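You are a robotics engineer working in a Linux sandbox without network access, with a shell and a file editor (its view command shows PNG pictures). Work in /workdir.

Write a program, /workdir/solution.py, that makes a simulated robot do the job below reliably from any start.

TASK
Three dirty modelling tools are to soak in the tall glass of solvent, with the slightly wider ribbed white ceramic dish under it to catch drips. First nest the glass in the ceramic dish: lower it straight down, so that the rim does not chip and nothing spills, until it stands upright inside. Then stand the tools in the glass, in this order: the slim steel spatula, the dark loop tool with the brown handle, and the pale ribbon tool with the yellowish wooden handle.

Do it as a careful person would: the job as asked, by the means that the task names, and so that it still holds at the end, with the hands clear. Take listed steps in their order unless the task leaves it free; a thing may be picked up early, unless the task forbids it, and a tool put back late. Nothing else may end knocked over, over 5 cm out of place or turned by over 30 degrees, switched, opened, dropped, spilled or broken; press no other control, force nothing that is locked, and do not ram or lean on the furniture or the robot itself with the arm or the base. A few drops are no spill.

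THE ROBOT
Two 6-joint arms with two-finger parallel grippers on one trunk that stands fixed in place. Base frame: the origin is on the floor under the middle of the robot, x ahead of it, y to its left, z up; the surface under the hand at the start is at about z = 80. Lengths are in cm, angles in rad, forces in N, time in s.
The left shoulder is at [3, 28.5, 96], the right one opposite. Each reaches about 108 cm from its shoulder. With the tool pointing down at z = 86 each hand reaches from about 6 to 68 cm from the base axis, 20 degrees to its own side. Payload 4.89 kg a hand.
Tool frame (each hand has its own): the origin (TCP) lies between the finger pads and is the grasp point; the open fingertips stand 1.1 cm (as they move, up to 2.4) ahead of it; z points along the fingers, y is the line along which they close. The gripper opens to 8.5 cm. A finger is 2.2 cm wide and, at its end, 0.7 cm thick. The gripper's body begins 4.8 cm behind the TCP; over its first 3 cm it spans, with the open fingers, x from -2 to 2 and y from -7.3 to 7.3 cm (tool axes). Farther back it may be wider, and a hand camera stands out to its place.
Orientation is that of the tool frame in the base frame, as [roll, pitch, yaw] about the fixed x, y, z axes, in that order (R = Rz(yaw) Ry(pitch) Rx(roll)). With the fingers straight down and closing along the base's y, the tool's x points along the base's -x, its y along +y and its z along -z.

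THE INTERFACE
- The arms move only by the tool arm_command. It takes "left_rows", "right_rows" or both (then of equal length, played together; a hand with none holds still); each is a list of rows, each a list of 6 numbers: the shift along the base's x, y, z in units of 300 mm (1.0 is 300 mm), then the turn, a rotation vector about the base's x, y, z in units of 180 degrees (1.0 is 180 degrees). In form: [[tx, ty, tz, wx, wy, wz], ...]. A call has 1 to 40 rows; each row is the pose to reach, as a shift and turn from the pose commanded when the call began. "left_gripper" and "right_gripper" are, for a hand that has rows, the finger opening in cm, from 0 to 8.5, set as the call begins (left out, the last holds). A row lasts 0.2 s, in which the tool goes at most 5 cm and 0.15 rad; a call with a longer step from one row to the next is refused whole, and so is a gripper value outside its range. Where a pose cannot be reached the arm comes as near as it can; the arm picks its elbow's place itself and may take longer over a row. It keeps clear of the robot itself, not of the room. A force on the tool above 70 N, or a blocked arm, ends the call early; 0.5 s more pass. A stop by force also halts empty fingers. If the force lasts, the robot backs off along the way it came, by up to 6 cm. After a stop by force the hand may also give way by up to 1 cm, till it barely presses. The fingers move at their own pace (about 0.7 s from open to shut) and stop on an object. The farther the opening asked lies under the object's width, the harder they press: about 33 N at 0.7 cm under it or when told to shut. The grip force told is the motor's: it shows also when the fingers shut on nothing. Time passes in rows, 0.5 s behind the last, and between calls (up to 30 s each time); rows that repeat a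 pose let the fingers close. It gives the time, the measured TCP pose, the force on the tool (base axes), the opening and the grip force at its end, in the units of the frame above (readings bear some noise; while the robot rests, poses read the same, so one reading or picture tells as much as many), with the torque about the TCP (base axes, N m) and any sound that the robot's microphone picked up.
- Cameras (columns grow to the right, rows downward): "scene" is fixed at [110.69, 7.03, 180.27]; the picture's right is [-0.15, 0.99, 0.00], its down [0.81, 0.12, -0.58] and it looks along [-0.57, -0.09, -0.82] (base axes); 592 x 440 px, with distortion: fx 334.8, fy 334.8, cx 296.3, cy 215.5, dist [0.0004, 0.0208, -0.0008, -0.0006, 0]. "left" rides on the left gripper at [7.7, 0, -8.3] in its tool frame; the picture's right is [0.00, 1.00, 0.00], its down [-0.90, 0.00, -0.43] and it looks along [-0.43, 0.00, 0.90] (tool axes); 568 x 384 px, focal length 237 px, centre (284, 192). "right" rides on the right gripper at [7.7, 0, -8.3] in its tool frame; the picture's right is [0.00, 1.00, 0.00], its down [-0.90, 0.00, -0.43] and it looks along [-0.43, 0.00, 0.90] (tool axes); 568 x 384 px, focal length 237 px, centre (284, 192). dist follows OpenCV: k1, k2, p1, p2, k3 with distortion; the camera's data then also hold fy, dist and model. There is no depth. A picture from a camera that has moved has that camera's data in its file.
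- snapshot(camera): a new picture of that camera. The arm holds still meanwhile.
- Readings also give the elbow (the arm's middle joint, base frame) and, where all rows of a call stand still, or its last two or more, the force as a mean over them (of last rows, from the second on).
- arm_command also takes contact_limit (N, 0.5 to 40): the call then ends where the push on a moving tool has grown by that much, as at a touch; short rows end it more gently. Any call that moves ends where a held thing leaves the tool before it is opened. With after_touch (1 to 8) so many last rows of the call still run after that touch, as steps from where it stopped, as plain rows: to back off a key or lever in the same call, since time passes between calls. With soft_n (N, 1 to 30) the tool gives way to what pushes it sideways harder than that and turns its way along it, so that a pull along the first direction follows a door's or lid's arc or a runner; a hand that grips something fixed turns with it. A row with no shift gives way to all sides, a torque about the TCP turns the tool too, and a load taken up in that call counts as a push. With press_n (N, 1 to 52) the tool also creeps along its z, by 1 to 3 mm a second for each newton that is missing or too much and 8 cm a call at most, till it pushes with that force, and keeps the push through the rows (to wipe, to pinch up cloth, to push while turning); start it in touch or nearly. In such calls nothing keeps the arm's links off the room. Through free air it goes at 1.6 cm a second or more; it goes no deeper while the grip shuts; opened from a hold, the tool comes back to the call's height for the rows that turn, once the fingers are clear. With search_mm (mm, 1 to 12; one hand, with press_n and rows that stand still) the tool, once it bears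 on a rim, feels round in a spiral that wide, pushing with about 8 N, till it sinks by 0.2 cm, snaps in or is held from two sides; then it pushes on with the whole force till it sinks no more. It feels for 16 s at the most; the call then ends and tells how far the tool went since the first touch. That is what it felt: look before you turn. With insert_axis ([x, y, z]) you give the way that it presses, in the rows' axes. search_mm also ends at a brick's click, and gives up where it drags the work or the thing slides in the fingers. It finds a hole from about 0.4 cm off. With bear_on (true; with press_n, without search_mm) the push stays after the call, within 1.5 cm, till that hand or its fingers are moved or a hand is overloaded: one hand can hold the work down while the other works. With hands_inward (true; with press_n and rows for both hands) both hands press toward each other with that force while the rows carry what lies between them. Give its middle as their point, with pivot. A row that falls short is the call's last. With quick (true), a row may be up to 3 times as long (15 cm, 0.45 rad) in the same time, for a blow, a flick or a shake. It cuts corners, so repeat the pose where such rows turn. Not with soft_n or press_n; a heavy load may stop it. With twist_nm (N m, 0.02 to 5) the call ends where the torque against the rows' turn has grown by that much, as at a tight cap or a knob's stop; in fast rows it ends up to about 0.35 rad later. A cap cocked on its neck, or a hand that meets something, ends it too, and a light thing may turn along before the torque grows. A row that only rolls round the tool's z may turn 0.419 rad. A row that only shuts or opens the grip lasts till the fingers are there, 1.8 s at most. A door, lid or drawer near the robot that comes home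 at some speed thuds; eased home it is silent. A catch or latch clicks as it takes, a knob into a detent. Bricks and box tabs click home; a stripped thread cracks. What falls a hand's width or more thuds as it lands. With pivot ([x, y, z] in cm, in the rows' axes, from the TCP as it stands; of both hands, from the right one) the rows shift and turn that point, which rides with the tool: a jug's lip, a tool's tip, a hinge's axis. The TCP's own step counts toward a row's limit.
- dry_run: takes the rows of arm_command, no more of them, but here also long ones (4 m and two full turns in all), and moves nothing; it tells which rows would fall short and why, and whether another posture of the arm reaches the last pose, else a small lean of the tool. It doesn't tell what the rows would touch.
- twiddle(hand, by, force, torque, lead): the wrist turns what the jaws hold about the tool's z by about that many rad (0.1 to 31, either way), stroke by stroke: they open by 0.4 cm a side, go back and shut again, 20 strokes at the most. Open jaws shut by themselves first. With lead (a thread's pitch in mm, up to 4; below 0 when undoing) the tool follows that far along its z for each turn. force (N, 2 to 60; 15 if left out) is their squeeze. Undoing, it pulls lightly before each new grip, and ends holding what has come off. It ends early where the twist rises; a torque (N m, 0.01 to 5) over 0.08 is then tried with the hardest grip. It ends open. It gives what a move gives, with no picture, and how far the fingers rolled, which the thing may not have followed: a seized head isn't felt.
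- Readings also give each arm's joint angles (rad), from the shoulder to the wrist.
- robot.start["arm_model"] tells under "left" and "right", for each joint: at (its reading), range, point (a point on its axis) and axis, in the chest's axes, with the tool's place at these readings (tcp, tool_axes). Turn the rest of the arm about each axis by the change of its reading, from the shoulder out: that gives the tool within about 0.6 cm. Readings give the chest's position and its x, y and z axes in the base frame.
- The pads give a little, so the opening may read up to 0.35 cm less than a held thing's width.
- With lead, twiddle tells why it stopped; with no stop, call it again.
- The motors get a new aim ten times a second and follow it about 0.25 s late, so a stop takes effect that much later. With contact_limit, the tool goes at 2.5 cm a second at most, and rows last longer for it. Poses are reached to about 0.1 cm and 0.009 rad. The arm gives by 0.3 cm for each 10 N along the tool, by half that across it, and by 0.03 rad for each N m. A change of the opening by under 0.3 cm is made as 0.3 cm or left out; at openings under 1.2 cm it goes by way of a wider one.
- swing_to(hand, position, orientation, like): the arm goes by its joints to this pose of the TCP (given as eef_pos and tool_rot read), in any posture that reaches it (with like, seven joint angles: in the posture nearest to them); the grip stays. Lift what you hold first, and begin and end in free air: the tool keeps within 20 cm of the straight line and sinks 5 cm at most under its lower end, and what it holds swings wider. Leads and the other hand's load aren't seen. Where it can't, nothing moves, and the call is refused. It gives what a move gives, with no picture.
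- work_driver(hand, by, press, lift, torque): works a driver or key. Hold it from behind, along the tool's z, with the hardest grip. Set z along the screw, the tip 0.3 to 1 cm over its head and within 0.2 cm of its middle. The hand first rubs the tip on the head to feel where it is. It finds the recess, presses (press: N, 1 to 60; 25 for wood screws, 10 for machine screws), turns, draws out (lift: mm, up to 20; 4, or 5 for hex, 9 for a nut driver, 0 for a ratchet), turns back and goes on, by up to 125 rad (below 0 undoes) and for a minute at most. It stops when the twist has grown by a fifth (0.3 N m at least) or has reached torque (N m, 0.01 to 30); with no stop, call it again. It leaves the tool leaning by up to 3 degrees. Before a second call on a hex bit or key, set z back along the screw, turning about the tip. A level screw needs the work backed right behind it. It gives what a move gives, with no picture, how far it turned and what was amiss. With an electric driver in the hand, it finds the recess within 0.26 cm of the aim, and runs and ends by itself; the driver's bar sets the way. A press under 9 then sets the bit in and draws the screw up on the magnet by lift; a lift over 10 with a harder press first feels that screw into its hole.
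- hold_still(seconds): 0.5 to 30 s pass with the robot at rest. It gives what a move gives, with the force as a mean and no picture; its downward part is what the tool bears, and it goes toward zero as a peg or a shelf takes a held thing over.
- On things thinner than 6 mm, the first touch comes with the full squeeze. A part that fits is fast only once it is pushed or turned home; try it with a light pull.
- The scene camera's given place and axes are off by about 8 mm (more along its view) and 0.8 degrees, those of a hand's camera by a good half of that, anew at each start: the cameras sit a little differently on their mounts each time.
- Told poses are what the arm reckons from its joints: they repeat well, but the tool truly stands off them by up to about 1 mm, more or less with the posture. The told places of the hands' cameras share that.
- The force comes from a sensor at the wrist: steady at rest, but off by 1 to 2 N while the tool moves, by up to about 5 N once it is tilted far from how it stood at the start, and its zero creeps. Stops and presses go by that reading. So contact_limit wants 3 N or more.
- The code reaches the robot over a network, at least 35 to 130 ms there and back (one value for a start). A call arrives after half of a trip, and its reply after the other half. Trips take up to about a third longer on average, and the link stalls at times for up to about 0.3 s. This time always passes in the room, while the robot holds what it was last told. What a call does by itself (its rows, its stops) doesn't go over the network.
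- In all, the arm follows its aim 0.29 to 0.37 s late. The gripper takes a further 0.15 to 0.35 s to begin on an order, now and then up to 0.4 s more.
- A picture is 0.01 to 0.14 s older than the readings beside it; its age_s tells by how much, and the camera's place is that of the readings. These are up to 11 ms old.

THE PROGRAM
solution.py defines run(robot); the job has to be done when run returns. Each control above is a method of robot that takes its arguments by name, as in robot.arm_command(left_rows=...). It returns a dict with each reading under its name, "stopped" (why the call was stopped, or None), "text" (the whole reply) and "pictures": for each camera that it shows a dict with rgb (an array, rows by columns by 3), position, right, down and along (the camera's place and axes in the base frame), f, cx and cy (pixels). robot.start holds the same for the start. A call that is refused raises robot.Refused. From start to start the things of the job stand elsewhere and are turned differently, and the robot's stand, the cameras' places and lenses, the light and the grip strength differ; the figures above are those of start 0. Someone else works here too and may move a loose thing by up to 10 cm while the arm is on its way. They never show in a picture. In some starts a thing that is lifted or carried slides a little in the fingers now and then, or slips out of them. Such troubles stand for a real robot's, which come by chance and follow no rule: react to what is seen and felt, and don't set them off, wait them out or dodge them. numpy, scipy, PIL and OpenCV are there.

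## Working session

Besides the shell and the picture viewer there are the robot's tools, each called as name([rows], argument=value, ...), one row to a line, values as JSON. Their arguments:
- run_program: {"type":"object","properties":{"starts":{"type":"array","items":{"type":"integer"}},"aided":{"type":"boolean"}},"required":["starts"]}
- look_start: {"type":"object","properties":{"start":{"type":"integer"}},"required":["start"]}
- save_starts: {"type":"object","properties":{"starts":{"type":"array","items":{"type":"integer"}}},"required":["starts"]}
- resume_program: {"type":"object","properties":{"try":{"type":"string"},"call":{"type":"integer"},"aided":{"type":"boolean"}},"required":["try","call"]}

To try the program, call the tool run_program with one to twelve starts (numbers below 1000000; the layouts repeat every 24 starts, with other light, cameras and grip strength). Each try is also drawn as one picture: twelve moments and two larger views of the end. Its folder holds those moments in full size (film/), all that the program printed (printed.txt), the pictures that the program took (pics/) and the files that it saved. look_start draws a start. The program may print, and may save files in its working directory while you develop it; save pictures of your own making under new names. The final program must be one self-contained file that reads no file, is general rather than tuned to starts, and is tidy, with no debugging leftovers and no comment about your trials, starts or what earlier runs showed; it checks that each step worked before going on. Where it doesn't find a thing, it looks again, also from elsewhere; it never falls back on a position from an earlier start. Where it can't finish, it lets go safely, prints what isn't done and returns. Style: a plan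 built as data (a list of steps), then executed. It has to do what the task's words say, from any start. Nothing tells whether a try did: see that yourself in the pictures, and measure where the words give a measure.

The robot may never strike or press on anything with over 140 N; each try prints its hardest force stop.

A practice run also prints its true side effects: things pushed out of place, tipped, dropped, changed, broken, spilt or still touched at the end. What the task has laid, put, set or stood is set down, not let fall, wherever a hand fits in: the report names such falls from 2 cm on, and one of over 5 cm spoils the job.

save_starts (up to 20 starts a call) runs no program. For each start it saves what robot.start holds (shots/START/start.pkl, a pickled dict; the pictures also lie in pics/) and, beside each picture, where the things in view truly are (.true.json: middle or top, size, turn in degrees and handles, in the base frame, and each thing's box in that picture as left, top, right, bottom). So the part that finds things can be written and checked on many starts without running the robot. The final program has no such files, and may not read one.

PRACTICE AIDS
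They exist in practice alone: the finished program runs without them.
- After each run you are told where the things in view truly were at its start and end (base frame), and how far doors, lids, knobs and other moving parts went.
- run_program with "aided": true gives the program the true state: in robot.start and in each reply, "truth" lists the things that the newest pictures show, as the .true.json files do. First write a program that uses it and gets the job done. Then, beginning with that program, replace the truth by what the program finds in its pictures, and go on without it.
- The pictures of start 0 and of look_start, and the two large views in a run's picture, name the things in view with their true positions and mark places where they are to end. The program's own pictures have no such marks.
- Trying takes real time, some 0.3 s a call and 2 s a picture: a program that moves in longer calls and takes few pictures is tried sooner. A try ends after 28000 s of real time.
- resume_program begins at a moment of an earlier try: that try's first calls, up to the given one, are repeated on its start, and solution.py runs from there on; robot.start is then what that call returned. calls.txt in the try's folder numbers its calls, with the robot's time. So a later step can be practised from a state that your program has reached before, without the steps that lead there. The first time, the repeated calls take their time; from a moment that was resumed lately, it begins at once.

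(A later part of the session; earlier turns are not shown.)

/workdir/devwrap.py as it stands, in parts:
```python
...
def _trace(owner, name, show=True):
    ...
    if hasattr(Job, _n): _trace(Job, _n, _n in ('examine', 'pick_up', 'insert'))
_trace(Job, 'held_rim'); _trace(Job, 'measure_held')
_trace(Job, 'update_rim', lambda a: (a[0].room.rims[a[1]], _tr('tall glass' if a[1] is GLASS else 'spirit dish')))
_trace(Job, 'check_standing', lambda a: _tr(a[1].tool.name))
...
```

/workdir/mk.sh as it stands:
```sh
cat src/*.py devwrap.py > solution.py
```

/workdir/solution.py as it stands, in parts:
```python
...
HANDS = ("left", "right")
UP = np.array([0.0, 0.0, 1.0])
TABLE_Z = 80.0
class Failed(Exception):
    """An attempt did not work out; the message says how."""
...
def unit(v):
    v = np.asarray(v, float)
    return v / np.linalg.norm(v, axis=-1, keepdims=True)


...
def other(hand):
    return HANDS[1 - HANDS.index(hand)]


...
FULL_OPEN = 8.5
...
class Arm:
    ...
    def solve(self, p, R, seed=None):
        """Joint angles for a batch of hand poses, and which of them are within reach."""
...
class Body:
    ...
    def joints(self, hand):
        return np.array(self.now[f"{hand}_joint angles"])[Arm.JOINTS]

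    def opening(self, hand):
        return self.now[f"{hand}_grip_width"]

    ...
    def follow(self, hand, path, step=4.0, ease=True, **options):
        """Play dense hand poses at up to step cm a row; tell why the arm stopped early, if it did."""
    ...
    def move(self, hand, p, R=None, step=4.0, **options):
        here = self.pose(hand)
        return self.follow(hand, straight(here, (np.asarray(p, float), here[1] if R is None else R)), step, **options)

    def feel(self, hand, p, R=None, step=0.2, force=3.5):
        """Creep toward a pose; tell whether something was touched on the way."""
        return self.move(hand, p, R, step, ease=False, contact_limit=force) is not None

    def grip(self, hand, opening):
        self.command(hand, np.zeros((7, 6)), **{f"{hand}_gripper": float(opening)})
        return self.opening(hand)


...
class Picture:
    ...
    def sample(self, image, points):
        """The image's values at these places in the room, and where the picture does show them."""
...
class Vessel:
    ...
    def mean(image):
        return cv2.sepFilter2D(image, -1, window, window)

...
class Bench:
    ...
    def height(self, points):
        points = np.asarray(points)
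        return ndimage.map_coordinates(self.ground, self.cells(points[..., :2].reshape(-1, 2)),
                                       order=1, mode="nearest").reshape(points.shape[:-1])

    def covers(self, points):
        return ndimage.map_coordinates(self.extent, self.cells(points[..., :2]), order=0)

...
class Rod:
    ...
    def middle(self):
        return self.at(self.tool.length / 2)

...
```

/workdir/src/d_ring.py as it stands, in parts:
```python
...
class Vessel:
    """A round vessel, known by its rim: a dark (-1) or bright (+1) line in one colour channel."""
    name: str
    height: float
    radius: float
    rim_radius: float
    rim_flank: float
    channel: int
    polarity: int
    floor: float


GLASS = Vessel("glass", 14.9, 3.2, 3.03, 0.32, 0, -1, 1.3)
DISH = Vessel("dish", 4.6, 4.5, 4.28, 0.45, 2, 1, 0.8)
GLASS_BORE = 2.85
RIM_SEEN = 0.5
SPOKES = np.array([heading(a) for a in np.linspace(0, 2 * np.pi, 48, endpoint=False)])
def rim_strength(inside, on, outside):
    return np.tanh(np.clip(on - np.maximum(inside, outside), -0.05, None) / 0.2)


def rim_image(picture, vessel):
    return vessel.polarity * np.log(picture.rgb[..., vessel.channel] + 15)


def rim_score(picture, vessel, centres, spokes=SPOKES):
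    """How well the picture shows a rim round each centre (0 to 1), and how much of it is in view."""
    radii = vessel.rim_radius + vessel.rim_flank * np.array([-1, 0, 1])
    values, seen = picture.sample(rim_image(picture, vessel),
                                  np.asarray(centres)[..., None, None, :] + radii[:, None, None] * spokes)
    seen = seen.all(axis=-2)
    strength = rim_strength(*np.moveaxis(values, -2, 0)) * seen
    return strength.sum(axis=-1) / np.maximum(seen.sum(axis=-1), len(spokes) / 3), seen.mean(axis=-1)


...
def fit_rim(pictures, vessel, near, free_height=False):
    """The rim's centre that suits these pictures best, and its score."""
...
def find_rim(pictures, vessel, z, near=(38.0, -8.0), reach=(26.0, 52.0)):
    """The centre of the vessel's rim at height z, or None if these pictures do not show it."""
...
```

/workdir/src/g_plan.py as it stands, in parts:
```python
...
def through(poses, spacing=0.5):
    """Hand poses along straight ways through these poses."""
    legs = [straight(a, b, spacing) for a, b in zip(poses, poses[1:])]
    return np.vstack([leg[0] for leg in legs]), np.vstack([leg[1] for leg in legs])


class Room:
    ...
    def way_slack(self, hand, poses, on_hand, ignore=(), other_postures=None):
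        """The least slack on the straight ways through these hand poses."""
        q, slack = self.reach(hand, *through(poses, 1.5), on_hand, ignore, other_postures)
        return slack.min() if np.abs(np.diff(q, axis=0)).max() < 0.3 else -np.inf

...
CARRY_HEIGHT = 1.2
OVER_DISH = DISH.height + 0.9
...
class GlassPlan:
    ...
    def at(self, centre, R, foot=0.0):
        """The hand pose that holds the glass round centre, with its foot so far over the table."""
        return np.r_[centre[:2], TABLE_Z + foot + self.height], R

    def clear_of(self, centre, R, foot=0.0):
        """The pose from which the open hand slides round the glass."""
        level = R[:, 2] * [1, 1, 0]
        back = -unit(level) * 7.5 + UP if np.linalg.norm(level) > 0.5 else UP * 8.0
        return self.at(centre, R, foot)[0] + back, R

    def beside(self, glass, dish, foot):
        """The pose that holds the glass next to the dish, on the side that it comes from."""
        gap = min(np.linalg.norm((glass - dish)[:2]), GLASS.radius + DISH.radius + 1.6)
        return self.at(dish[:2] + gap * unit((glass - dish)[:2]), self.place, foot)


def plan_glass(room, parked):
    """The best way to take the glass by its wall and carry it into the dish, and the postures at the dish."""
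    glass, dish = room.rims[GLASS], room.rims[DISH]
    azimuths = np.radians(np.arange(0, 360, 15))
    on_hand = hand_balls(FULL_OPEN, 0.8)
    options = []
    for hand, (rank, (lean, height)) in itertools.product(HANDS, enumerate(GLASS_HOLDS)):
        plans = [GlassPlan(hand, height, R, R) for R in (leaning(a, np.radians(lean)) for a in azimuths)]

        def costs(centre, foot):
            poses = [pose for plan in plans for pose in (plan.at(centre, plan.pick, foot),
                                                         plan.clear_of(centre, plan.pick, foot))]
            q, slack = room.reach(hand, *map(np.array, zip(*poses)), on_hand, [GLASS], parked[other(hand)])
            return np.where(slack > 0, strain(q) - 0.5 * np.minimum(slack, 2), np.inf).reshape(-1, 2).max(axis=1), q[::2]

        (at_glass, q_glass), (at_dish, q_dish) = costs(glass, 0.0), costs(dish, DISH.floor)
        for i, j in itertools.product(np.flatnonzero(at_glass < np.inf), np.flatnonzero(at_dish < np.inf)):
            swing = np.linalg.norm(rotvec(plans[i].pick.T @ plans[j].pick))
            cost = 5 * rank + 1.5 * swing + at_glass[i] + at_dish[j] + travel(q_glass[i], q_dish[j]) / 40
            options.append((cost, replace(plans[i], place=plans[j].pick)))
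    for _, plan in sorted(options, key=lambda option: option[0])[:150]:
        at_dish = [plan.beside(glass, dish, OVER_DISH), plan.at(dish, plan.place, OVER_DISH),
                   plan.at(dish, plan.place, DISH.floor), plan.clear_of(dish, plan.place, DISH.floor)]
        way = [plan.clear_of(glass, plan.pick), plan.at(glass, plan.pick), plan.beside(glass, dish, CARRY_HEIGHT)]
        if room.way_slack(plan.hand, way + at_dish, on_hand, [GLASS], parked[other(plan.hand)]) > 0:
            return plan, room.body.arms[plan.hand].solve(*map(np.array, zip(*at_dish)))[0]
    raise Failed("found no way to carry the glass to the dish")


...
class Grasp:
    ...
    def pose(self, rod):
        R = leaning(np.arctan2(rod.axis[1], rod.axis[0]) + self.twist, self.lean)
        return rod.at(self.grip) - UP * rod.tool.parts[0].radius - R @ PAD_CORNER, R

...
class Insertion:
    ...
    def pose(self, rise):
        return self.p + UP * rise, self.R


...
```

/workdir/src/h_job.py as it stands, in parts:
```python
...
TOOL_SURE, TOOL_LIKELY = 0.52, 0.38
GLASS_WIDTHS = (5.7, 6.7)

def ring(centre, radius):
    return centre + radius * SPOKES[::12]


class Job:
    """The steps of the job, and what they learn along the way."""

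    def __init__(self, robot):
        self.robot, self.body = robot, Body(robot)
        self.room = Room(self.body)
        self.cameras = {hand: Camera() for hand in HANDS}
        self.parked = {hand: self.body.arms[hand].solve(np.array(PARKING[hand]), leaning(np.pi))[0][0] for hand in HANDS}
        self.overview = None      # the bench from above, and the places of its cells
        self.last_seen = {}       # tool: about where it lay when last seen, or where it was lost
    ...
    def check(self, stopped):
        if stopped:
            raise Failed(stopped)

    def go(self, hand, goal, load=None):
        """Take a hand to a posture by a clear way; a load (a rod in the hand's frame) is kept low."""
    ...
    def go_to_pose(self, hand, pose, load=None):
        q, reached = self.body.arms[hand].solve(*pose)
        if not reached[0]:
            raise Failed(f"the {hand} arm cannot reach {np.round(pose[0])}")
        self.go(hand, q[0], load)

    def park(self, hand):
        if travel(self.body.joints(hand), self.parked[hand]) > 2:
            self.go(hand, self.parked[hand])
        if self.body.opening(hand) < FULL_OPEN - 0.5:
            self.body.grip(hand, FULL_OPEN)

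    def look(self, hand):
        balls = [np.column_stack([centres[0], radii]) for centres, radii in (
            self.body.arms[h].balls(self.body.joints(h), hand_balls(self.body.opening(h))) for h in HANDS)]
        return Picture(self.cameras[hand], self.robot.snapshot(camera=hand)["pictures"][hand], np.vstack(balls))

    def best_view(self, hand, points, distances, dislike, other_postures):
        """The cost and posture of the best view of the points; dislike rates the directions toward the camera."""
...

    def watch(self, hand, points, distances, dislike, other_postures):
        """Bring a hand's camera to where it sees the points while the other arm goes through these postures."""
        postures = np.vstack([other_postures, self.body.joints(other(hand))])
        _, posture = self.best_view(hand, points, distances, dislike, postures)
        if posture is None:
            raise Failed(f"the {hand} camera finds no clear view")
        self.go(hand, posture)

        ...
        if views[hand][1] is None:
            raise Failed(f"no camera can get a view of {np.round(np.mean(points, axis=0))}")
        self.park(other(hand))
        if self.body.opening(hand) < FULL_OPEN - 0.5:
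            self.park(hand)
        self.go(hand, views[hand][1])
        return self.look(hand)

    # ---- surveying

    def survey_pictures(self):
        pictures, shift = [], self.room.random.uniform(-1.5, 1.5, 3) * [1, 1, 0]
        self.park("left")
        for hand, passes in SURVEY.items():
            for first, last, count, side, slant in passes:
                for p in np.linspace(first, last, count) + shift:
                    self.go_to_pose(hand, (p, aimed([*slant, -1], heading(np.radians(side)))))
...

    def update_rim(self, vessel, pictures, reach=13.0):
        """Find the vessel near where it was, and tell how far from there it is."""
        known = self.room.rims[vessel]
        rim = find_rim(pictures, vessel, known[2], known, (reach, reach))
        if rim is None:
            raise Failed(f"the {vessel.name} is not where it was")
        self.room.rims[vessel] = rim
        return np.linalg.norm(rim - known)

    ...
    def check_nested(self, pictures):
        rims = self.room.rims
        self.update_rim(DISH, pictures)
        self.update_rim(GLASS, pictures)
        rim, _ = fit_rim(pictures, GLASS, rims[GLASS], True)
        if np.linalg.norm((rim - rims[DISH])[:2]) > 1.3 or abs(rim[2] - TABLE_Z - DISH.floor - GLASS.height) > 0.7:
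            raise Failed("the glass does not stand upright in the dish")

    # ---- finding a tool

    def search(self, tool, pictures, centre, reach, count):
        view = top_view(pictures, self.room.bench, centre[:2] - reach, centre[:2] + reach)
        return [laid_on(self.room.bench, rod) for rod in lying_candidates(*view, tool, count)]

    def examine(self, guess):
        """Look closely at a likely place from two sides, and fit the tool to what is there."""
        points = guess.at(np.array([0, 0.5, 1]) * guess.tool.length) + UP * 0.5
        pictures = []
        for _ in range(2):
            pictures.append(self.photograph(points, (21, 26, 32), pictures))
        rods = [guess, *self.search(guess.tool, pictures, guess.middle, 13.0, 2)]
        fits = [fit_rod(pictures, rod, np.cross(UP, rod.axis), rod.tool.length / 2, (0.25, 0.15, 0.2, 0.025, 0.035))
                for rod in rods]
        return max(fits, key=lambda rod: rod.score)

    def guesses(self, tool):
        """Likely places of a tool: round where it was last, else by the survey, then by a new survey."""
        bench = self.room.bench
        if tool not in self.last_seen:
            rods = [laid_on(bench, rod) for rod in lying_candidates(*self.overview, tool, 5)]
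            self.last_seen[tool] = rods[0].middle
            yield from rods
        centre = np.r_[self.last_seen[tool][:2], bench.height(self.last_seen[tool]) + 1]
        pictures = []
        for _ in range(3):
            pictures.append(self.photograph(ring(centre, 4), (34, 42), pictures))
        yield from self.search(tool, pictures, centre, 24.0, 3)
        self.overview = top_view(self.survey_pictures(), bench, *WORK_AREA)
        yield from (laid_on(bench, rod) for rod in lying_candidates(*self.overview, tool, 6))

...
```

View /workdir/v/a.png

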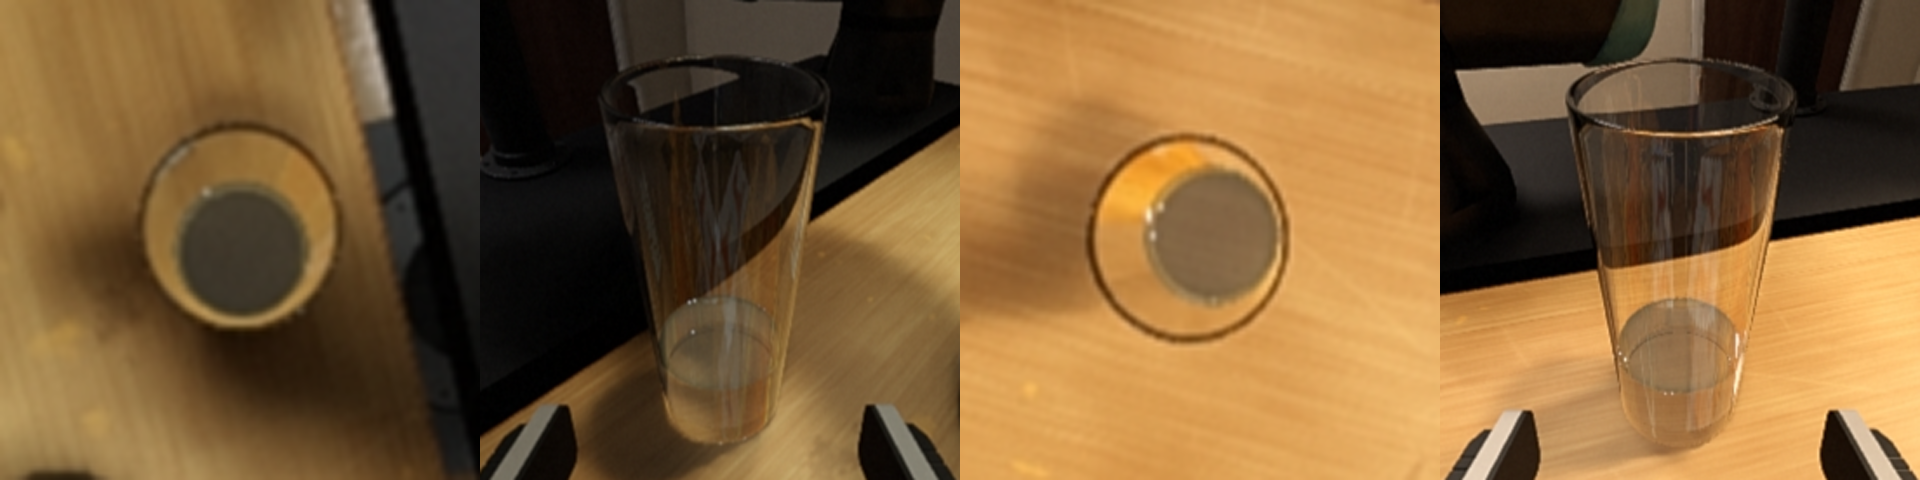

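```bash
cd /workdir && python - <<'EOF'
import re
def sub(f,a,b):
    s=open(f).read(); assert s.count(a)==1,(f,a,s.count(a)); open(f,'w').write(s.replace(a,b))
sub('src/d_ring.py','GLASS = Vessel("glass", 14.9, 3.2, 3.03, 0.32, 0, -1, 1.3)','GLASS = Vessel("glass", 14.9, 3.2, 3.11, 0.32, 0, -1, 1.3)')
sub('src/d_ring.py','''    radii = vessel.rim_radius + vessel.rim_flank * np.array([-1, 0, 1])
    values, seen = picture.sample(rim_image(picture, vessel),
                                  np.asarray(centres)[..., None, None, :] + radii[:, None, None] * spokes)
    seen = seen.all(axis=-2)
    strength = rim_strength(*np.moveaxis(values, -2, 0)) * seen
    return strength.sum(axis=-1) / np.maximum(seen.sum(axis=-1), len(spokes) / 3), seen.mean(axis=-1)
''','''    points = np.asarray(centres)[..., None, :] + vessel.rim_radius * SPOKES
    flanks = vessel.rim_flank * unit(np.cross(np.cross(UP, SPOKES), points - picture.position))
    values, seen = picture.sample(rim_image(picture, vessel), np.array([points - flanks, points, points + flanks]))
    seen = seen.all(axis=0) & (np.abs(values - vessel.polarity * np.log(15))[::2].min(axis=0) > (vessel is GLASS) * 1.2)
    strength = rim_strength(*values) * seen
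    return strength.sum(axis=-1) / np.maximum(seen.sum(axis=-1), len(SPOKES) / 2), seen.mean(axis=-1)
''')
sub('src/d_ring.py','def rim_score(picture, vessel, centres, spokes=SPOKES):','def rim_score(picture, vessel, centres):')
sub('src/d_ring.py','''    seen = seen.all(axis=0) & (np.abs(values - vessel.polarity * np.log(15))[::2].min(axis=0) > (vessel is GLASS) * 1.2)
''','''    seen = seen.all(axis=0) & (np.maximum(values[0], values[2]) < vessel.polarity * np.log(vessel.backdrop + 15))
''')
sub('src/d_ring.py','''    polarity: int
    floor: float
''','''    polarity: int
    backdrop: float       # the rim shows only against ground that is lighter (or darker) than this
    floor: float
''')
sub('src/d_ring.py','0.32, 0, -1, 1.3)','0.32, 0, -1, 35, 1.3)')
sub('src/d_ring.py','0.45, 2, 1, 0.8)','0.45, 2, 1, 240, 0.8)')

f='src/h_job.py'
s=open(f).read()
a=s.index('    def watch(self'); b=s.index('    # ---- surveying')
s=s[:a]+'''    def watch(self, hand, points, distances, dislike, other_postures=None):
        """Bring a hand's camera to where it sees the points while the other arm goes through these postures."""
        postures = np.vstack([self.body.joints(other(hand)), *([] if other_postures is None else other_postures)])
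        _, posture = self.best_view(hand, points, distances, dislike, postures)
        if posture is None:
            raise Failed(f"the {hand} camera finds no clear view")
        self.go(hand, posture)

    def photograph(self, points, distances, dislike, earlier=()):
        """A picture of the points, by whichever hand suits, from another side than the earlier ones."""
        dislike = afresh(dislike, np.mean(points, axis=0), earlier)
        views = {hand: self.best_view(hand, points, distances, dislike, self.parked[other(hand)]) for hand in HANDS}
        hand = min(HANDS, key=lambda h: views[h][0])
        if views[hand][1] is None:
            raise Failed(f"no camera can get a view of {np.round(np.mean(points, axis=0))}")
        self.park(other(hand))
        if self.body.opening(hand) < FULL_OPEN - 0.5:
            self.park(hand)
        self.go(hand, views[hand][1])
        return self.look(hand)

    def against_table(self, rim):
        """A dislike for directions that do not show a rim at a slant with the bare table behind it."""
        def dislike(directions):
            behind = ring(rim, 4.5) - (directions * (rim[2] - TABLE_Z) / directions[:, 2:])[:, None]
            bare = self.room.bench.covers(behind) & (self.room.bench.height(behind) < TABLE_Z + 0.3)
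            return 5 * np.abs(directions[:, 2] - 0.85) + 4 * (1 - bare.mean(axis=1))
        return dislike

'''+s[b:]
a=s.index('    def update_rim(self'); b=s.index('    # ---- finding a tool')
s=s[:a]+'''    def sight(self, vessel, pictures, reach=13.0):
        """Take the vessel's place from these pictures, if they show it near where it was."""
        known = self.room.rims[vessel]
        rim = find_rim(pictures, vessel, known[2], known, (reach, reach))
        if rim is not None:
            self.room.rims[vessel] = rim
        return rim is not None

    def locate(self, vessel):
        """Look for a vessel from one side after another, in ever wider bounds."""
        pictures = []
        for reach in 13.0, 13.0, 20.0, 35.0, 50.0:
            known = self.room.rims[vessel]
            pictures.append(self.photograph(ring(known, 5), (22 + reach / 2,), self.against_table(known), pictures))
            if self.sight(vessel, pictures, reach):
                return
        raise Failed(f"the {vessel.name} is nowhere to be seen")

    def confirm(self, vessel, watcher, tolerance):
        """Make sure by the watching hand's camera that the vessel still stands about where it did."""
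        known, pictures = self.room.rims[vessel], [self.look(watcher)]
        while not self.sight(vessel, pictures):
            if len(pictures) == 3:
                raise Failed(f"the {vessel.name} is not where it was")
            self.watch(watcher, ring(known, 5), (28, 36), afresh(self.against_table(known), known, pictures))
            pictures.append(self.look(watcher))
        if np.linalg.norm(self.room.rims[vessel] - known) > tolerance:
            raise Failed(f"the {vessel.name} has been moved")
        return pictures

    def nest_glass(self):
        rims = self.room.rims
        self.locate(DISH)
        self.locate(GLASS)
        plan = plan_glass(self.room, self.parked)
        hand, watcher = plan.hand, other(plan.hand)
        at_glass, at_dish = (self.body.arms[hand].solve(*map(np.array, zip(*poses)))[0]
                             for poses in plan.way(rims[GLASS], rims[DISH]))
        self.park(hand)
        self.watch(watcher, ring(rims[GLASS], 5), (26, 32, 40), self.against_table(rims[GLASS]), at_glass[:2])
        self.take_glass(plan)
        try:
            lifted = rims[DISH] + UP * (GLASS.height + 1)
            self.watch(watcher, np.vstack([ring(rims[DISH], 5), ring(lifted, 3.5)]), (28, 34, 42),
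                       self.against_table(lifted), np.vstack([at_glass, at_dish]))
            self.carry_glass(plan)
        finally:
            self.set_down_glass(plan)
        self.check_nested(watcher)

    def take_glass(self, plan):
        """Slide the open hand round the glass, looking again at each stage, and grip it."""
        hand, watcher, rims = plan.hand, other(plan.hand), self.room.rims
        start = plan.clear_of(rims[GLASS], plan.pick)
        self.go_to_pose(hand, start)
        try:
            for share, tolerance in (0.7, 1.5), (0.0, 0.8):
                self.confirm(GLASS, watcher, tolerance)
                p, R = plan.at(rims[GLASS], plan.pick)
                if self.body.feel(hand, p + share * (plan.clear_of(p, R)[0] - p), R, step=0.45):
                    raise Failed("the hand met something on its way round the glass")
            self.confirm(GLASS, watcher, 0.8)
            if not GLASS_WIDTHS[0] < self.body.grip(hand, GLASS_SQUEEZE) < GLASS_WIDTHS[1]:
                raise Failed("the fingers did not close on the glass")
        except Failed:
            self.body.grip(hand, FULL_OPEN)
            self.body.move(hand, *start, step=1.5)
            raise

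    def carry_glass(self, plan):
        """Bring the held glass low over the table to the dish, then over its rim until it hangs over the middle."""
        hand, watcher, rims = plan.hand, other(plan.hand), self.room.rims
        self.confirm(DISH, watcher, 2.0)
        glass = rims[GLASS]
        way = [self.body.pose(hand), plan.at(glass, plan.pick, CARRY_HEIGHT), plan.beside(glass, rims[DISH], CARRY_HEIGHT)]
        self.check(self.body.follow(hand, through(way), 1.2))
        rim = self.held_rim(plan, self.confirm(DISH, watcher, 1.0))
        way = [self.body.pose(hand), plan.beside(glass, rims[DISH], OVER_DISH + GLASS.height - plan.height - rim[2])]
        way.append((np.r_[rims[DISH][:2] - rim[:2], way[1][0][2]], plan.place))
        self.check(self.body.follow(hand, through(way), 1.0))
        rim = self.held_rim(plan, self.confirm(DISH, watcher, 1.0))
        self.check(self.body.move(hand, np.r_[rims[DISH][:2] - rim[:2], self.body.pose(hand)[0][2]], step=0.3))

    def held_rim(self, plan, pictures):
        """Where the held glass's rim is, from the hand."""
        p = self.body.pose(plan.hand)[0]
        pictures = pictures + [self.look(plan.hand)]
        fits = [fit_rim(pictures, GLASS, p + UP * (GLASS.height - plan.height - slid), True) for slid in (0, 1, 2)]
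        rim, score = max(fits, key=lambda fit: fit[1])
        if score < 0.6 * RIM_SEEN or np.linalg.norm((rim - p)[:2]) > 1.0:
            raise Failed("the glass does not hang upright in the hand")
        return rim - p

    def set_down_glass(self, plan):
        """Lower the glass straight down until it stands, let go and draw the hand back."""
        hand = plan.hand
        p, R = self.body.pose(hand)
        if self.body.opening(hand) > GLASS_WIDTHS[0]:
            self.body.feel(hand, plan.at(p, R, -0.5)[0], step=0.2)
        self.body.grip(hand, FULL_OPEN)
        p = self.body.pose(hand)[0]
        in_dish = np.linalg.norm((p - self.room.rims[DISH])[:2]) < DISH.radius
        self.room.rims[GLASS] = np.r_[p[:2], TABLE_Z + GLASS.height + DISH.floor * in_dish]
        self.body.move(hand, *plan.clear_of(p, R, p[2] - TABLE_Z - plan.height), step=1.0)

    def check_nested(self, watcher):
        rims = self.room.rims
        pictures = self.confirm(GLASS, watcher, 2.0)
        pictures.append(self.photograph(ring(rims[GLASS], 5), (24, 30), self.against_table(rims[GLASS]), pictures))
        self.sight(DISH, pictures)
        rim, score = fit_rim(pictures, GLASS, rims[GLASS], True)
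        if (score < RIM_SEEN or np.linalg.norm((rim - rims[DISH])[:2]) > 1.4
                or abs(rim[2] - TABLE_Z - DISH.floor - GLASS.height) > 0.7):
            raise Failed("the glass does not stand upright in the dish")

'''+s[b:]
s=s.replace('''class Job:
''','''def from_above(directions):
    return 3 * (1 - directions[:, 2])


def afresh(dislike, target, earlier):
    """A dislike for view directions that also shuns those of earlier pictures."""
    taken = [unit(picture.position - target) for picture in earlier]
    return lambda directions: dislike(directions) + sum(
        8 * np.maximum(0.6 - np.linalg.norm(directions - direction, axis=1), 0) for direction in taken)


class Job:
''')
s=s.replace('GLASS_WIDTHS = (5.7, 6.7)','GLASS_WIDTHS, GLASS_SQUEEZE = (5.7, 6.7), 5.2')
s=s.replace('self.photograph(points, (21, 26, 32), pictures)','self.photograph(points, (21, 26, 32), from_above, pictures)')
s=s.replace('self.photograph(ring(centre, 4), (34, 42), pictures)','self.photograph(ring(centre, 4), (34, 42), from_above, pictures)')
s=s.replace('''            self.update_rim(GLASS, pictures)
''','''            if not self.sight(GLASS, pictures):
                self.confirm(GLASS, watcher, 13.0)
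''')
open(f,'w').write(s)
sub('src/g_plan.py','''        return self.at(dish[:2] + gap * unit((glass - dish)[:2]), self.place, foot)
''','''        return self.at(dish[:2] + gap * unit((glass - dish)[:2]), self.place, foot)

    def way(self, glass, dish):
        """The hand's poses at the glass and on the way from there, and those at the dish."""
        return ([self.clear_of(glass, self.pick), self.at(glass, self.pick), self.beside(glass, dish, CARRY_HEIGHT)],
                [self.beside(glass, dish, OVER_DISH), self.at(dish, self.place, OVER_DISH),
                 self.at(dish, self.place, DISH.floor), self.clear_of(dish, self.place, DISH.floor)])
''')
s=open('src/g_plan.py').read()
a=s.index('        at_dish = [plan.beside(glass, dish, OVER_DISH)'); b=s.index('    raise Failed("found no way to carry')
s=s[:a]+'''        if room.way_slack(plan.hand, sum(plan.way(glass, dish), []), on_hand, [GLASS], parked[other(plan.hand)]) > 0:
            return plan
'''+s[b:]
s=s.replace('carry it into the dish, and the postures at the dish.','carry it into the dish.')
open('src/g_plan.py','w').write(s)
sub('devwrap.py',"_trace(Job, 'update_rim',","_trace(Job, 'sight',")
sub('devwrap.py',"_trace(Job, 'held_rim');","_trace(globals(), 'fit_rim', lambda a: [np.round(rim_score(p, a[1], a[2]), 2) for p in a[0]] if len(a) > 3 else ''); _trace(Job, 'held_rim');")
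EOF
sh mk.sh; python -c "import ast;ast.parse(open('/workdir/solution.py').read())"
```

```text
(no output)
```

run_program(starts=[0,7], aided=true)

```text
start 0: the program crashed; ended at 318 s after 154 calls; force stops 0; side effects: clay tray was pushed out of place; clay tray is still touched; picture: runs/013_start0/film.png
truly, at the start (base frame, cm): tall glass middle [25.8, -6.1, 87.5], turned 126.0 degrees; spirit dish middle [38.0, 6.3, 82.3], turned -149.0 degrees; steel spatula middle [59.5, -13.8, 85.8], turned -95.0 degrees; dark loop tool middle [92.4, 9.7, 86.8], turned -69.0 degrees; pale ribbon tool middle [93.6, 1.0, 86.4], turned -43.0 degrees; long-nosed pliers middle [64.3, 15.8, 87.1], turned -121.0 degrees; pliers arm middle [67.5, 16.7, 87.1], turned to 0.0 degrees (shut 0.0, open 32.0); clay nugget middle [66.2, -20.5, 86.0]; purple clay shaper middle [64.0, -13.6, 85.8], turned -107.0 degrees; bamboo board middle [73.8, 10.2, 86.0], turned -69.0 degrees; clay twist middle [73.5, -12.8, 87.2]; clay dog model middle [79.6, -4.3, 97.8], turned -67.0 degrees
truly, at the end (base frame, cm): tall glass middle [38.3, 6.3, 88.3], turned 126.0 degrees; spirit dish middle [38.0, 6.3, 82.3], turned -149.0 degrees; steel spatula middle [59.5, -13.8, 85.8], turned -95.0 degrees; dark loop tool middle [92.4, 9.7, 86.8], turned -69.0 degrees; pale ribbon tool middle [93.6, 1.0, 86.4], turned -43.0 degrees; clay pellet middle [46.3, 59.0, 86.3]; clay pellet middle [49.4, 55.8, 85.4]; clay coil middle [54.0, 56.3, 85.3]; aluminium tray middle [52.4, 51.9, 83.5], turned -83.0 degrees; clay pellet middle [47.4, 48.8, 83.4]; thick clay roll middle [56.4, 53.3, 84.6]; clay coil middle [52.0, 47.5, 82.7]; wooden roller middle [49.1, 77.0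, 81.9], turned -87.0 degrees; clay pellet middle [57.8, 43.0, 81.4]; purple clay shaper middle [64.0, -13.6, 85.8], turned -107.0 degrees; long-nosed pliers middle [64.3, 15.8, 87.1], turned -121.0 degrees
truly, parts that move: pliers arm turns from 0 (shut) to 32 (open) degrees: 0 at the start, 0 to 0 on the way, 0 at the end; bench cleaner bottle trigger turns from 0 (shut) to 20 (open) degrees: -0 at the start, -0 to -0 on the way, -0 at the end; calipers leg turns from -10 (shut) to 70 (open) degrees: 0 at the start, 0 to 0 on the way, 0 at the end; middle bench drawer slides from 0 (shut) to 360 (open) mm: 0 at the start, 0 to 0 on the way, 0 at the end; plywood turntable turns from 0 (shut) to 360 (open) degrees: 0 at the start, 0 to 0 on the way, 0 at the end
Trying to stand the steel spatula in the glass: stopped in row 9 (left hand): the held thing left the tool; the commanded pose is now the measured one.
Trying to stand the steel spatula in the glass: stopped in row 9 (left hand): the held thing left the tool; the commanded pose is now the measured one.
Traceback (most recent call last):
  File "solution.py", line 1450, in stand_tool
    rod = self.insert(hand, held)
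  File "solution.py", line 1600, in g
    r = f(*a, **k)
  File "solution.py", line 1507, in insert
    self.go_to_pose(hand, plan.pose(plan.hover), held)
    ~~~~~~~~~~~~~~~^^^^^^^^^^^^^^^^^^^^^^^^^^^^^^^^^^^
  File "solution.py", line 1201, in go_to_pose
    self.go(hand, q[0], load)
    ~~~~~~~^^^^^^^^^^^^^^^^^^
  File "solution.py", line 1194, in go
    path = self.room.route(hand, goal, np.vstack([on_hand, padded(load.balls(), 2.2)]), load.middle)
  File "solution.py", line 928, in route
    raise Failed(f"found no clear way for the {hand} arm")
<run_path>.Failed: found no clear way for the left arm

During handling of the above exception, another exception occurred:

Traceback (most recent call last):
  File "solution.py", line 1640, in run
    try: _run(robot)
         ~~~~^^^^^^^
  File "solution.py", line 1567, in run
    step(job, *arguments)
    ~~~~^^^^^^^^^^^^^^^^^
  File "solution.py", line 1454, in stand_tool
    self.lay_down(hand, held)
    ~~~~~~~~~~~~~^^^^^^^^^^^^
  File "solution.py", line 1541, in lay_down
    raise NotImplementedError
NotImplementedError

start 7: the program crashed; ended at 394 s after 208 calls; force stops 0; side effects: clay tray was pushed out of place; clay tray is still touched; picture: runs/013_start7/film.png
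truly, at the start (base frame, cm): tall glass middle [31.1, -26.0, 87.5], turned 30.0 degrees; spirit dish middle [33.5, -3.6, 82.3], turned 117.0 degrees; steel spatula middle [59.5, -8.8, 85.8], turned -95.0 degrees; dark loop tool middle [92.4, 14.8, 86.8], turned -69.0 degrees; pale ribbon tool middle [93.6, 6.0, 86.4], turned -43.0 degrees; calipers middle [54.1, -54.2, 80.4], turned -84.0 degrees; clay nugget middle [66.2, -15.5, 86.0]; calipers leg middle [50.0, -52.0, 80.4], turned to 0.0 degrees (shut -10.0, open 70.0); lid middle [92.0, -53.0, 103.5], turned -75.0 degrees
truly, at the end (base frame, cm): tall glass middle [33.6, -3.3, 88.3], turned 34.0 degrees; spirit dish middle [33.5, -3.6, 82.3], turned 117.0 degrees; dark loop tool middle [92.4, 14.8, 86.8], turned -69.0 degrees; pale ribbon tool middle [93.6, 6.0, 86.4], turned -43.0 degrees; clay pellet middle [49.4, 65.3, 86.0]; clay pellet middle [48.9, 58.6, 86.5]; clay pellet middle [48.4, 69.1, 86.2]; aluminium tray middle [52.8, 61.4, 84.1], turned -86.0 degrees; clay coil middle [53.2, 66.6, 84.1]; clay coil middle [52.8, 56.7, 84.7]; thick clay roll middle [56.9, 62.9, 83.2]; clay pellet middle [57.0, 54.1, 83.2]; wooden roller middle [49.1, 82.0, 81.9], turned -87.0 degrees; clay lump middle [72.1, 53.1, 81.5]; purple clay shaper middle [64.0, -8.6, 85.8], turned -107.0 degrees; clay dog model middle [79.6, 0.7, 97.8], turned -67.0 degrees
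truly, parts that move: calipers leg turns from -10 (shut) to 70 (open) degrees: 0 at the start, 0 to 0 on the way, 0 at the end; bench cleaner bottle trigger turns from 0 (shut) to 20 (open) degrees: -0 at the start, -0 to -0 on the way, -0 at the end; pliers arm turns from 0 (shut) to 32 (open) degrees: 0 at the start, 0 to 0 on the way, 0 at the end; plywood turntable turns from 0 (shut) to 360 (open) degrees: 0 at the start, 0 to 0 on the way, 0 at the end
Trying to stand the steel spatula in the glass: stopped in row 5 (right hand): the held thing left the tool; the commanded pose is now the measured one.
Traceback (most recent call last):
  File "solution.py", line 1450, in stand_tool
    rod = self.insert(hand, held)
  File "solution.py", line 1600, in g
    r = f(*a, **k)
  File "solution.py", line 1507, in insert
    self.go_to_pose(hand, plan.pose(plan.hover), held)
    ~~~~~~~~~~~~~~~^^^^^^^^^^^^^^^^^^^^^^^^^^^^^^^^^^^
  File "solution.py", line 1201, in go_to_pose
    self.go(hand, q[0], load)
    ~~~~~~~^^^^^^^^^^^^^^^^^^
  File "solution.py", line 1194, in go
    path = self.room.route(hand, goal, np.vstack([on_hand, padded(load.balls(), 2.2)]), load.middle)
  File "solution.py", line 928, in route
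    raise Failed(f"found no clear way for the {hand} arm")
<run_path>.Failed: found no clear way for the left arm

During handling of the above exception, another exception occurred:

Traceback (most recent call last):
  File "solution.py", line 1640, in run
    try: _run(robot)
         ~~~~^^^^^^^
  File "solution.py", line 1567, in run
    step(job, *arguments)
    ~~~~^^^^^^^^^^^^^^^^^
  File "solution.py", line 1454, in stand_tool
    self.lay_down(hand, held)
    ~~~~~~~~~~~~~^^^^^^^^^^^^
  File "solution.py", line 1541, in lay_down
    raise NotImplementedError
NotImplementedError
```

```bash
cd /workdir && cut -c1-250 runs/013_start0/log.txt | grep -v "^ *File\|\^\^" | head -70; echo; cut -c1-220 runs/013_start7/log.txt | grep -v "fit_rod\|fit_rim" | head -70
```

```text
   74   93   fit_rim ['glass'] -> ([25.8  -6.15 94.9 ], 0.94) 
   74   98   fit_rim ['dish'] -> ([37.93  6.35 84.6 ], 0.71) 
  107  143     pic 30 call 65 left locate [42.08 19.88 98.38]
  107  143     fit_rim ['dish'] -> ([38.01  6.17 84.6 ], 0.77) 
  107  143    sight ['dish'] -> True (array([38.01,  6.17, 84.6 ]), 'TRUE [38.0, 6.3, 82.3] yaw -149.0 tilt 0 z [80.0, 84.6]')
  110  146     pic 31 call 67 left locate [ 30.01   7.42 108.68]
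  110  146     fit_rim ['glass'] -> ([25.78 -6.14 94.9 ], 0.97) 
  110  146    sight ['glass'] -> True (array([25.78, -6.14, 94.9 ]), 'TRUE [25.8, -6.1, 87.5] yaw 126.0 tilt 0 z [80.0, 95.0]')
  110  146   plan_glass  -> GP(left 7.0 az 135 135) 
  124  158     pic 32 call 71 right take_glass [ 23.35 -18.88 106.58]
  124  158     fit_rim ['glass'] -> ([25.81 -6.05 94.9 ], 0.98) 
  124  158    sight ['glass'] -> True (array([25.81, -6.05, 94.9 ]), 'TRUE [25.8, -6.1, 87.5] yaw 126.0 tilt 0 z [80.0, 95.0]')
  126  160    feel  -> False (array([ 0.01, -0.02,  0.  ]), [0.3, -3.4, -3.5], 8.53)
  126  161     pic 33 call 73 right take_glass [ 23.36 -18.85 106.58]
  126  161     fit_rim ['glass'] -> ([25.82 -6.02 94.9 ], 0.96) 
  126  161    sight ['glass'] -> True (array([25.82, -6.02, 94.9 ]), 'TRUE [25.8, -6.1, 87.5] yaw 126.0 tilt 0 z [80.0, 95.0]')
  129  163    feel  -> False (array([ 0.02, -0.03, -0.01]), [0.4, -3.7, -3.1], 8.53)
  129  164     pic 34 call 75 right take_glass [ 23.38 -18.86 106.57]
  129  164     fit_rim ['glass'] -> ([25.76 -6.06 94.9 ], 0.98) 
  129  164    sight ['glass'] -> True (array([25.76, -6.06, 94.9 ]), 'TRUE [25.8, -6.1, 87.5] yaw 126.0 tilt 0 z [80.0, 95.0]')
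  131  167    grip  -> 6.15 
  135  173     pic 35 call 78 right carry_glass [ 26.86 -13.02 116.83]
  135  173     fit_rim ['dish'] -> ([38.01  6.49 84.6 ], 0.64) 
  135  173    sight ['dish'] -> True (array([38.01,  6.49, 84.6 ]), 'TRUE [38.0, 6.3, 82.3] yaw -149.0 tilt 0 z [80.0, 84.6]')
  138  178     pic 36 call 80 right carry_glass [ 26.87 -13.02 116.81]
  138  178       MOVED tall glass [31.4, -0.1, 88.7] 126.0 1 [81.2, 96.3]
  138  178     fit_rim ['dish'] -> ([38.04  6.52 84.6 ], 0.83) 
  138  178    sight ['dish'] -> True (array([38.04,  6.52, 84.6 ]), 'TRUE [38.0, 6.3, 82.3] yaw -149.0 tilt 0 z [80.0, 84.6]')
  138  178     pic 37 call 81 left carry_glass/held_rim [31.47 -0.08 88.23]
  138  178     fit_rim ['glass'] -> ([31.51  0.16 95.72], 0.84) [array([0.77, 0.85]), array([0.09, 0.33])]
  138  178     fit_rim ['glass'] -> ([31.51  0.16 95.72], 0.84) [array([-0.14,  0.83]), array([0.1 , 0.29])]
  138  178     fit_rim ['glass'] -> ([31.17 -0.06 94.82], 0.08) [array([-0.1 ,  0.83]), array([-0.13,  0.44])]
  138  178    held_rim  -> [0.04 0.24 7.49] 
  142  184     pic 38 call 83 right carry_glass [ 26.87 -13.02 116.82]
  142  184       MOVED tall glass [38.0, 6.2, 93.4] 126.0 1 [85.8, 100.9]
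  142  184    sight ['dish'] -> False (array([38.04,  6.52, 84.6 ]), 'TRUE [38.0, 6.3, 82.3] yaw -149.0 tilt 0 z [80.0, 84.6]')
  146  192     pic 39 call 85 right carry_glass [25.07  0.58 97.59]
  146  192     fit_rim ['dish'] -> ([38.16  6.3  84.6 ], 0.62) 
  146  192    sight ['dish'] -> True (array([38.16,  6.3 , 84.6 ]), 'TRUE [38.0, 6.3, 82.3] yaw -149.0 tilt 0 z [80.0, 84.6]')
  146  193     pic 40 call 86 left carry_glass/held_rim [38.04  6.24 92.92]
  146  193     fit_rim ['glass'] -> ([ 37.93   6.17 101.04], 0.77) [array([0.93, 0.69]), array([0.21, 0.21]), array([0.04, 0.35])]
  146  193     fit_rim ['glass'] -> ([ 38.1    6.63 100.41], 0.61) [array([-0.04,  0.73]), array([0.21, 0.4 ]), array([-0.03,  0.33])]
  146  193     fit_rim ['glass'] -> ([37.89  6.28 98.82], 0.09) [array([-0.01,  0.77]), array([0.26, 0.38]), array([0. , 0.4])]
  146  193    held_rim  -> [-0.11 -0.08  8.12] 
  154  203   feel  -> True (array([ 0.02, -0.01,  1.36]), [-0.5, -3.3, -6.6], 6.15)
  157  206   grip  -> 8.53 
  159  208     pic 41 call 91 right check_nested [25.07  0.57 97.59]
  159  208       MOVED tall glass [38.3, 6.3, 88.3] 126.0 0 [80.8, 95.8]
  159  208     fit_rim ['glass'] -> ([38.63  6.47 95.7 ], 0.68) 
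  159  208    sight ['glass'] -> True (array([38.63,  6.47, 95.7 ]), 'TRUE [38.3, 6.3, 88.3] yaw 126.0 tilt 0 z [80.8, 95.8]')
  168  218     pic 42 call 94 left check_nested [ 47.58  -2.39 104.7 ]
  168  218     fit_rim ['dish'] -> ([37.88  6.38 84.6 ], 0.77) 
  168  218    sight ['dish'] -> True (array([37.88,  6.38, 84.6 ]), 'TRUE [38.0, 6.3, 82.3] yaw -149.0 tilt 0 z [80.0, 84.6]')
  168  218    fit_rim ['glass'] -> ([38.23  6.32 95.86], 0.87) [array([0.68, 0.56]), array([-0.03,  1.  ])]
  168  223    lying_candidates ['steel spatula'] -> (Rod(steel  butt [47.16 38.91  0.  ] tip [63.1  40.31  0.  ] 0.67), Rod(steel  butt [62.11 43.58  0.  ] tip [61.41 59.56  0.  ] 0.65), Rod(steel  butt [ 58.66 -21.49   0.  ] tip [60.05 -5.55  0.  ] 
  177  230     pic 43 call 96 left find_tool/examine [61.24 36.03 91.81]
  181  235     pic 44 call 98 left find_tool/examine [59.29 46.95 90.82]
  181  235      lying_candidates ['steel spatula'] -> (Rod(steel  butt [47.63 39.35  0.  ] tip [63.57 40.74  0.  ] 0.68), Rod(steel  butt [47.4  37.32  0.  ] tip [46.01 53.26  0.  ] 0.62)) 
  181  236     fit_rod  -> Rod(steel  butt [47.3  39.16 81.61] tip [63.27 40.05 81.1 ] 0.74) 
  181  236     fit_rod  -> Rod(steel  butt [47.6  39.66 81.19] tip [63.57 40.61 80.78] 0.77) 
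  181  237     fit_rod  -> Rod(steel  butt [46.95 38.17 80.3 ] tip [46.31 54.09 81.78] 0.67) 
  181  237    examine  -> Rod(steel  butt [47.6  39.66 81.19] tip [63.57 40.61 80.78] 0.77) 
  181  237   plan_grasp  -> (Grasp(left 4.3 lean 53 twist 0), Rod(steel  butt [63.57 40.61 80.78] tip [47.6  39.66 81.19] 0.77)) 
  189  242    grip  -> 2.69 
  189  243     pic 45 call 101 left pick_up [66.56 40.82 88.92]
  189  243    fit_rod  -> Rod(steel  butt [63.53 40.71 80.78] tip [47.59 39.32 81.19] 0.75) 
  191  245     pic 46 call 103 left pick_up [61.11 40.44 85.63]
  191  245    fit_rod  -> Rod(steel  butt [63.19 40.62 80.79] tip [47.25 39.39 81.2 ] 0.78) 
  196  252    feel  -> True (array([0.02, 0.08, 0.6 ]), [-2.2, -1.8, 4.5], 2.69)
  198  257    grip  -> 0.53 

  107  141     pic 30 call 65 right locate [ 37.31 -18.05  97.43]
  107  141    sight ['dish'] -> True (array([33.47, -3.52, 84.6 ]), 'TRUE [33.5, -3.6, 82.3] yaw 117.0 tilt 0 z [80.0, 84.6]')
  112  145     pic 31 call 67 right locate [ 39.35 -34.12 110.92]
  112  145    sight ['glass'] -> True (array([ 31.06, -26.03,  94.9 ]), 'TRUE [31.1, -26.0, 87.5] yaw 30.0 tilt 0 z [80.0, 95.0]')
  112  145   plan_glass  -> GP(right 7.0 az 165 165) 
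  123  155     pic 32 call 71 left take_glass [ 37.94 -14.2  105.67]
  123  155    sight ['glass'] -> True (array([ 31. , -26. ,  94.9]), 'TRUE [31.1, -26.0, 87.5] yaw 30.0 tilt 0 z [80.0, 95.0]')
  125  157    feel  -> False (array([ 0.03, -0.  ,  0.01]), [1.4, 1.2, 0.2], 8.51)
  125  158     pic 33 call 73 left take_glass [ 37.94 -14.21 105.67]
  125  158    sight ['glass'] -> True (array([ 30.99, -25.99,  94.9 ]), 'TRUE [31.1, -26.0, 87.5] yaw 30.0 tilt 0 z [80.0, 95.0]')
  128  160    feel  -> False (array([0.03, 0.02, 0.01]), [1.1, 1.6, 0.1], 8.51)
  128  161     pic 34 call 75 left take_glass [ 37.93 -14.22 105.67]
  128  161    sight ['glass'] -> True (array([ 31.01, -25.99,  94.9 ]), 'TRUE [31.1, -26.0, 87.5] yaw 30.0 tilt 0 z [80.0, 95.0]')
  131  164    grip  -> 6.12 
  134  169     pic 35 call 78 left carry_glass [ 40.97   8.19 105.89]
  134  169    sight ['dish'] -> True (array([33.44, -3.46, 84.6 ]), 'TRUE [33.5, -3.6, 82.3] yaw 117.0 tilt 0 z [80.0, 84.6]')
  138  175     pic 36 call 80 left carry_glass [ 40.93   8.23 105.9 ]
  138  175       MOVED tall glass [32.4, -12.8, 88.7] 30.0 1 [81.1, 96.2]
  138  175    sight ['dish'] -> True (array([33.46, -3.51, 84.6 ]), 'TRUE [33.5, -3.6, 82.3] yaw 117.0 tilt 0 z [80.0, 84.6]')
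  138  175     pic 37 call 81 right carry_glass/held_rim [ 32.36 -12.76  88.19]
  138  176    held_rim  -> [ 0.02 -0.34  7.65] 
  142  181     pic 38 call 83 left carry_glass [ 40.94   8.23 105.9 ]
  142  181       MOVED tall glass [33.6, -3.2, 93.2] 34.0 0 [85.7, 100.7]
  142  181    sight ['dish'] -> True (array([33.6 , -3.39, 84.6 ]), 'TRUE [33.5, -3.6, 82.3] yaw 117.0 tilt 0 z [80.0, 84.6]')
  142  182     pic 39 call 84 right carry_glass/held_rim [33.42 -3.14 92.74]
  142  182    held_rim  -> [ 0.15 -0.09  7.81] 
  150  191   feel  -> True (array([-0.06,  0.  ,  1.42]), [0.8, 1.5, -3.7], 6.08)
  152  194   grip  -> 8.51 
  155  196     pic 40 call 89 left check_nested [ 40.93   8.22 105.9 ]
  155  196       MOVED tall glass [33.6, -3.3, 88.3] 34.0 0 [80.8, 95.8]
  155  196    sight ['glass'] -> True (array([33.57, -3.22, 95.7 ]), 'TRUE [33.6, -3.3, 88.3] yaw 34.0 tilt 0 z [80.8, 95.8]')
  161  203     pic 41 call 92 right check_nested [ 44.45  -8.12 105.63]
  161  203    sight ['dish'] -> True (array([33.44, -3.56, 84.6 ]), 'TRUE [33.5, -3.6, 82.3] yaw 117.0 tilt 0 z [80.0, 84.6]')
  161  207    lying_candidates ['steel spatula'] -> (Rod(steel  butt [ 58.69 -16.47   0.  ] tip [60.09 -0.53  0.  ] 0.72), Rod(steel  butt [47.33 43.95  0.  ] tip [45.93 59.89  0.  ] 0.69), Rod(steel  butt [47.13 43.93  
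  169  214     pic 42 call 94 right find_tool/examine [ 63.55 -13.83  97.19]
  172  218     pic 43 call 96 right find_tool/examine [58.91 -7.62 99.11]
  172  218      lying_candidates ['steel spatula'] -> (Rod(steel  butt [ 58.78 -16.58   0.  ] tip [60.18 -0.64  0.  ] 0.65), Rod(steel  butt [ 59.06 -13.39   0.  ] tip [60.46  2.55  0.  ] 0.43)) 
  172  220    examine  -> Rod(steel  butt [ 58.7  -16.44  85.98] tip [60.29 -0.53 85.32] 0.65) 
  172  220   plan_grasp  -> (Grasp(right 4.3 lean 53 twist 0), Rod(steel  butt [ 58.7  -16.44  85.98] tip [60.29 -0.53 85.32] 0.65)) 
  181  226    grip  -> 2.70 
  181  227     pic 44 call 99 right pick_up [ 58.39 -19.43  93.93]
  183  229     pic 45 call 101 right pick_up [ 59.06 -14.19  90.44]
  188  233    feel  -> True (array([ 0.02, -0.06,  0.8 ]), [0.9, -1.4, 0.9], 2.62)
  190  238    grip  -> 0.53 
  193  241   pick_up  -> Rod(steel  butt [-3.25  0.   -1.28] tip [ 5.84  0.   11.88] 0.78) 
  193  242    plan_insertion  -> Ins(az -74 tilt 27 least -0.37) 
  210  264 STOP call 108 right stopped in row 5 (right hand): the held thing left the tool; the commanded pose is now the measured one [ 46.49 -10.83 107.23] 0.0 None
  210  264 PRINT Trying to stand the steel spatula in the glass: stopped in row 5 (right hand): the held thing left the tool; the commanded pose is now the measured one.
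  223  276    grip  -> 8.51 
  230  282     pic 46 call 114 right find_tool [ 40.91 -12.77 105.18]
  230  282       MOVED steel spatula [52.5, -3.5, 80.3] 90.0 180 [80.0, 80.6]
  238  289     pic 47 call 117 right find_tool [ 39.27  -8.2  104.81]
  242  293     pic 48 call 119 right find_tool [ 46.84  -2.33 104.72]
  242  294     lying_candidates ['steel spatula'] -> (Rod(steel  butt [23.69 -5.96  0.  ] tip [37.55  2.04  0.  ] 0.22), Rod(steel  butt [39.87 -8.56  0.  ] tip [25.08 -2.43  0.  ] 0.22), Rod(steel  butt [26.48 -4.74  0.
  250  302     pic 49 call 122 right find_tool/examine [33.08  4.35 91.68]
  254  305     pic 50 call 124 right find_tool/examine [23.31  2.26 90.53]
  254  306      lying_candidates ['steel spatula'] -> (Rod(steel  butt [26.06 -8.18  0.  ] tip [36.34  4.08  0.  ] 0.20), Rod(steel  butt [ 23.87 -10.78   0.  ] tip [34.16  1.48  0.  ] 0.17)) 
  254  307    examine  -> Rod(steel  butt [25.81 -8.33 81.47] tip [36.35  3.53 79.39] 0.28) 
  260  313     pic 51 call 126 right find_tool/examine [26.39 -2.01 91.47]
  268  321     pic 52 call 128 right find_tool/examine [42.22 -9.24 88.28]
  268  321      lying_candidates ['steel spatula'] -> (Rod(steel  butt [28.66 -6.96  0.  ] tip [31.44  8.8   0.  ] 0.29), Rod(steel  butt [ 29.57 -10.13   0.  ] tip [28.88  5.86  0.  ] 0.26)) 
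  268  323    examine  -> Rod(steel  butt [28.69 -7.42 80.16] tip [31.36  8.32 81.27] 0.27) 
  273  329     pic 53 call 130 right find_tool/examine [37.87  2.86 92.11]
  280  336     pic 54 call 132 right find_tool/examine [31.81  1.84 93.74]
  280  336      lying_candidates ['steel spatula'] -> (Rod(steel  butt [23.71 -5.68  0.  ] tip [36.4   4.06  0.  ] 0.19), Rod(steel  butt [ 23.09 -10.26   0.  ] tip [34.4   1.06  0.  ] 0.15)) 
  280  338    examine  -> Rod(steel  butt [23.08 -5.67 79.71] tip [36.12  3.4  81.56] 0.19) 
  287  345     pic 55 call 134 right find_tool/survey_pictures [ 67.49 -10.21 124.98]
  289  347     pic 56 call 136 right find_tool/survey_pictures [ 61.44 -10.21 124.98]
  290  348     pic 57 call 138 right find_tool/survey_pictures [ 55.54 -10.24 124.93]
  293  351     pic 58 call 140 right find_tool/survey_pictures [ 83.4  -22.16 125.1 ]
```

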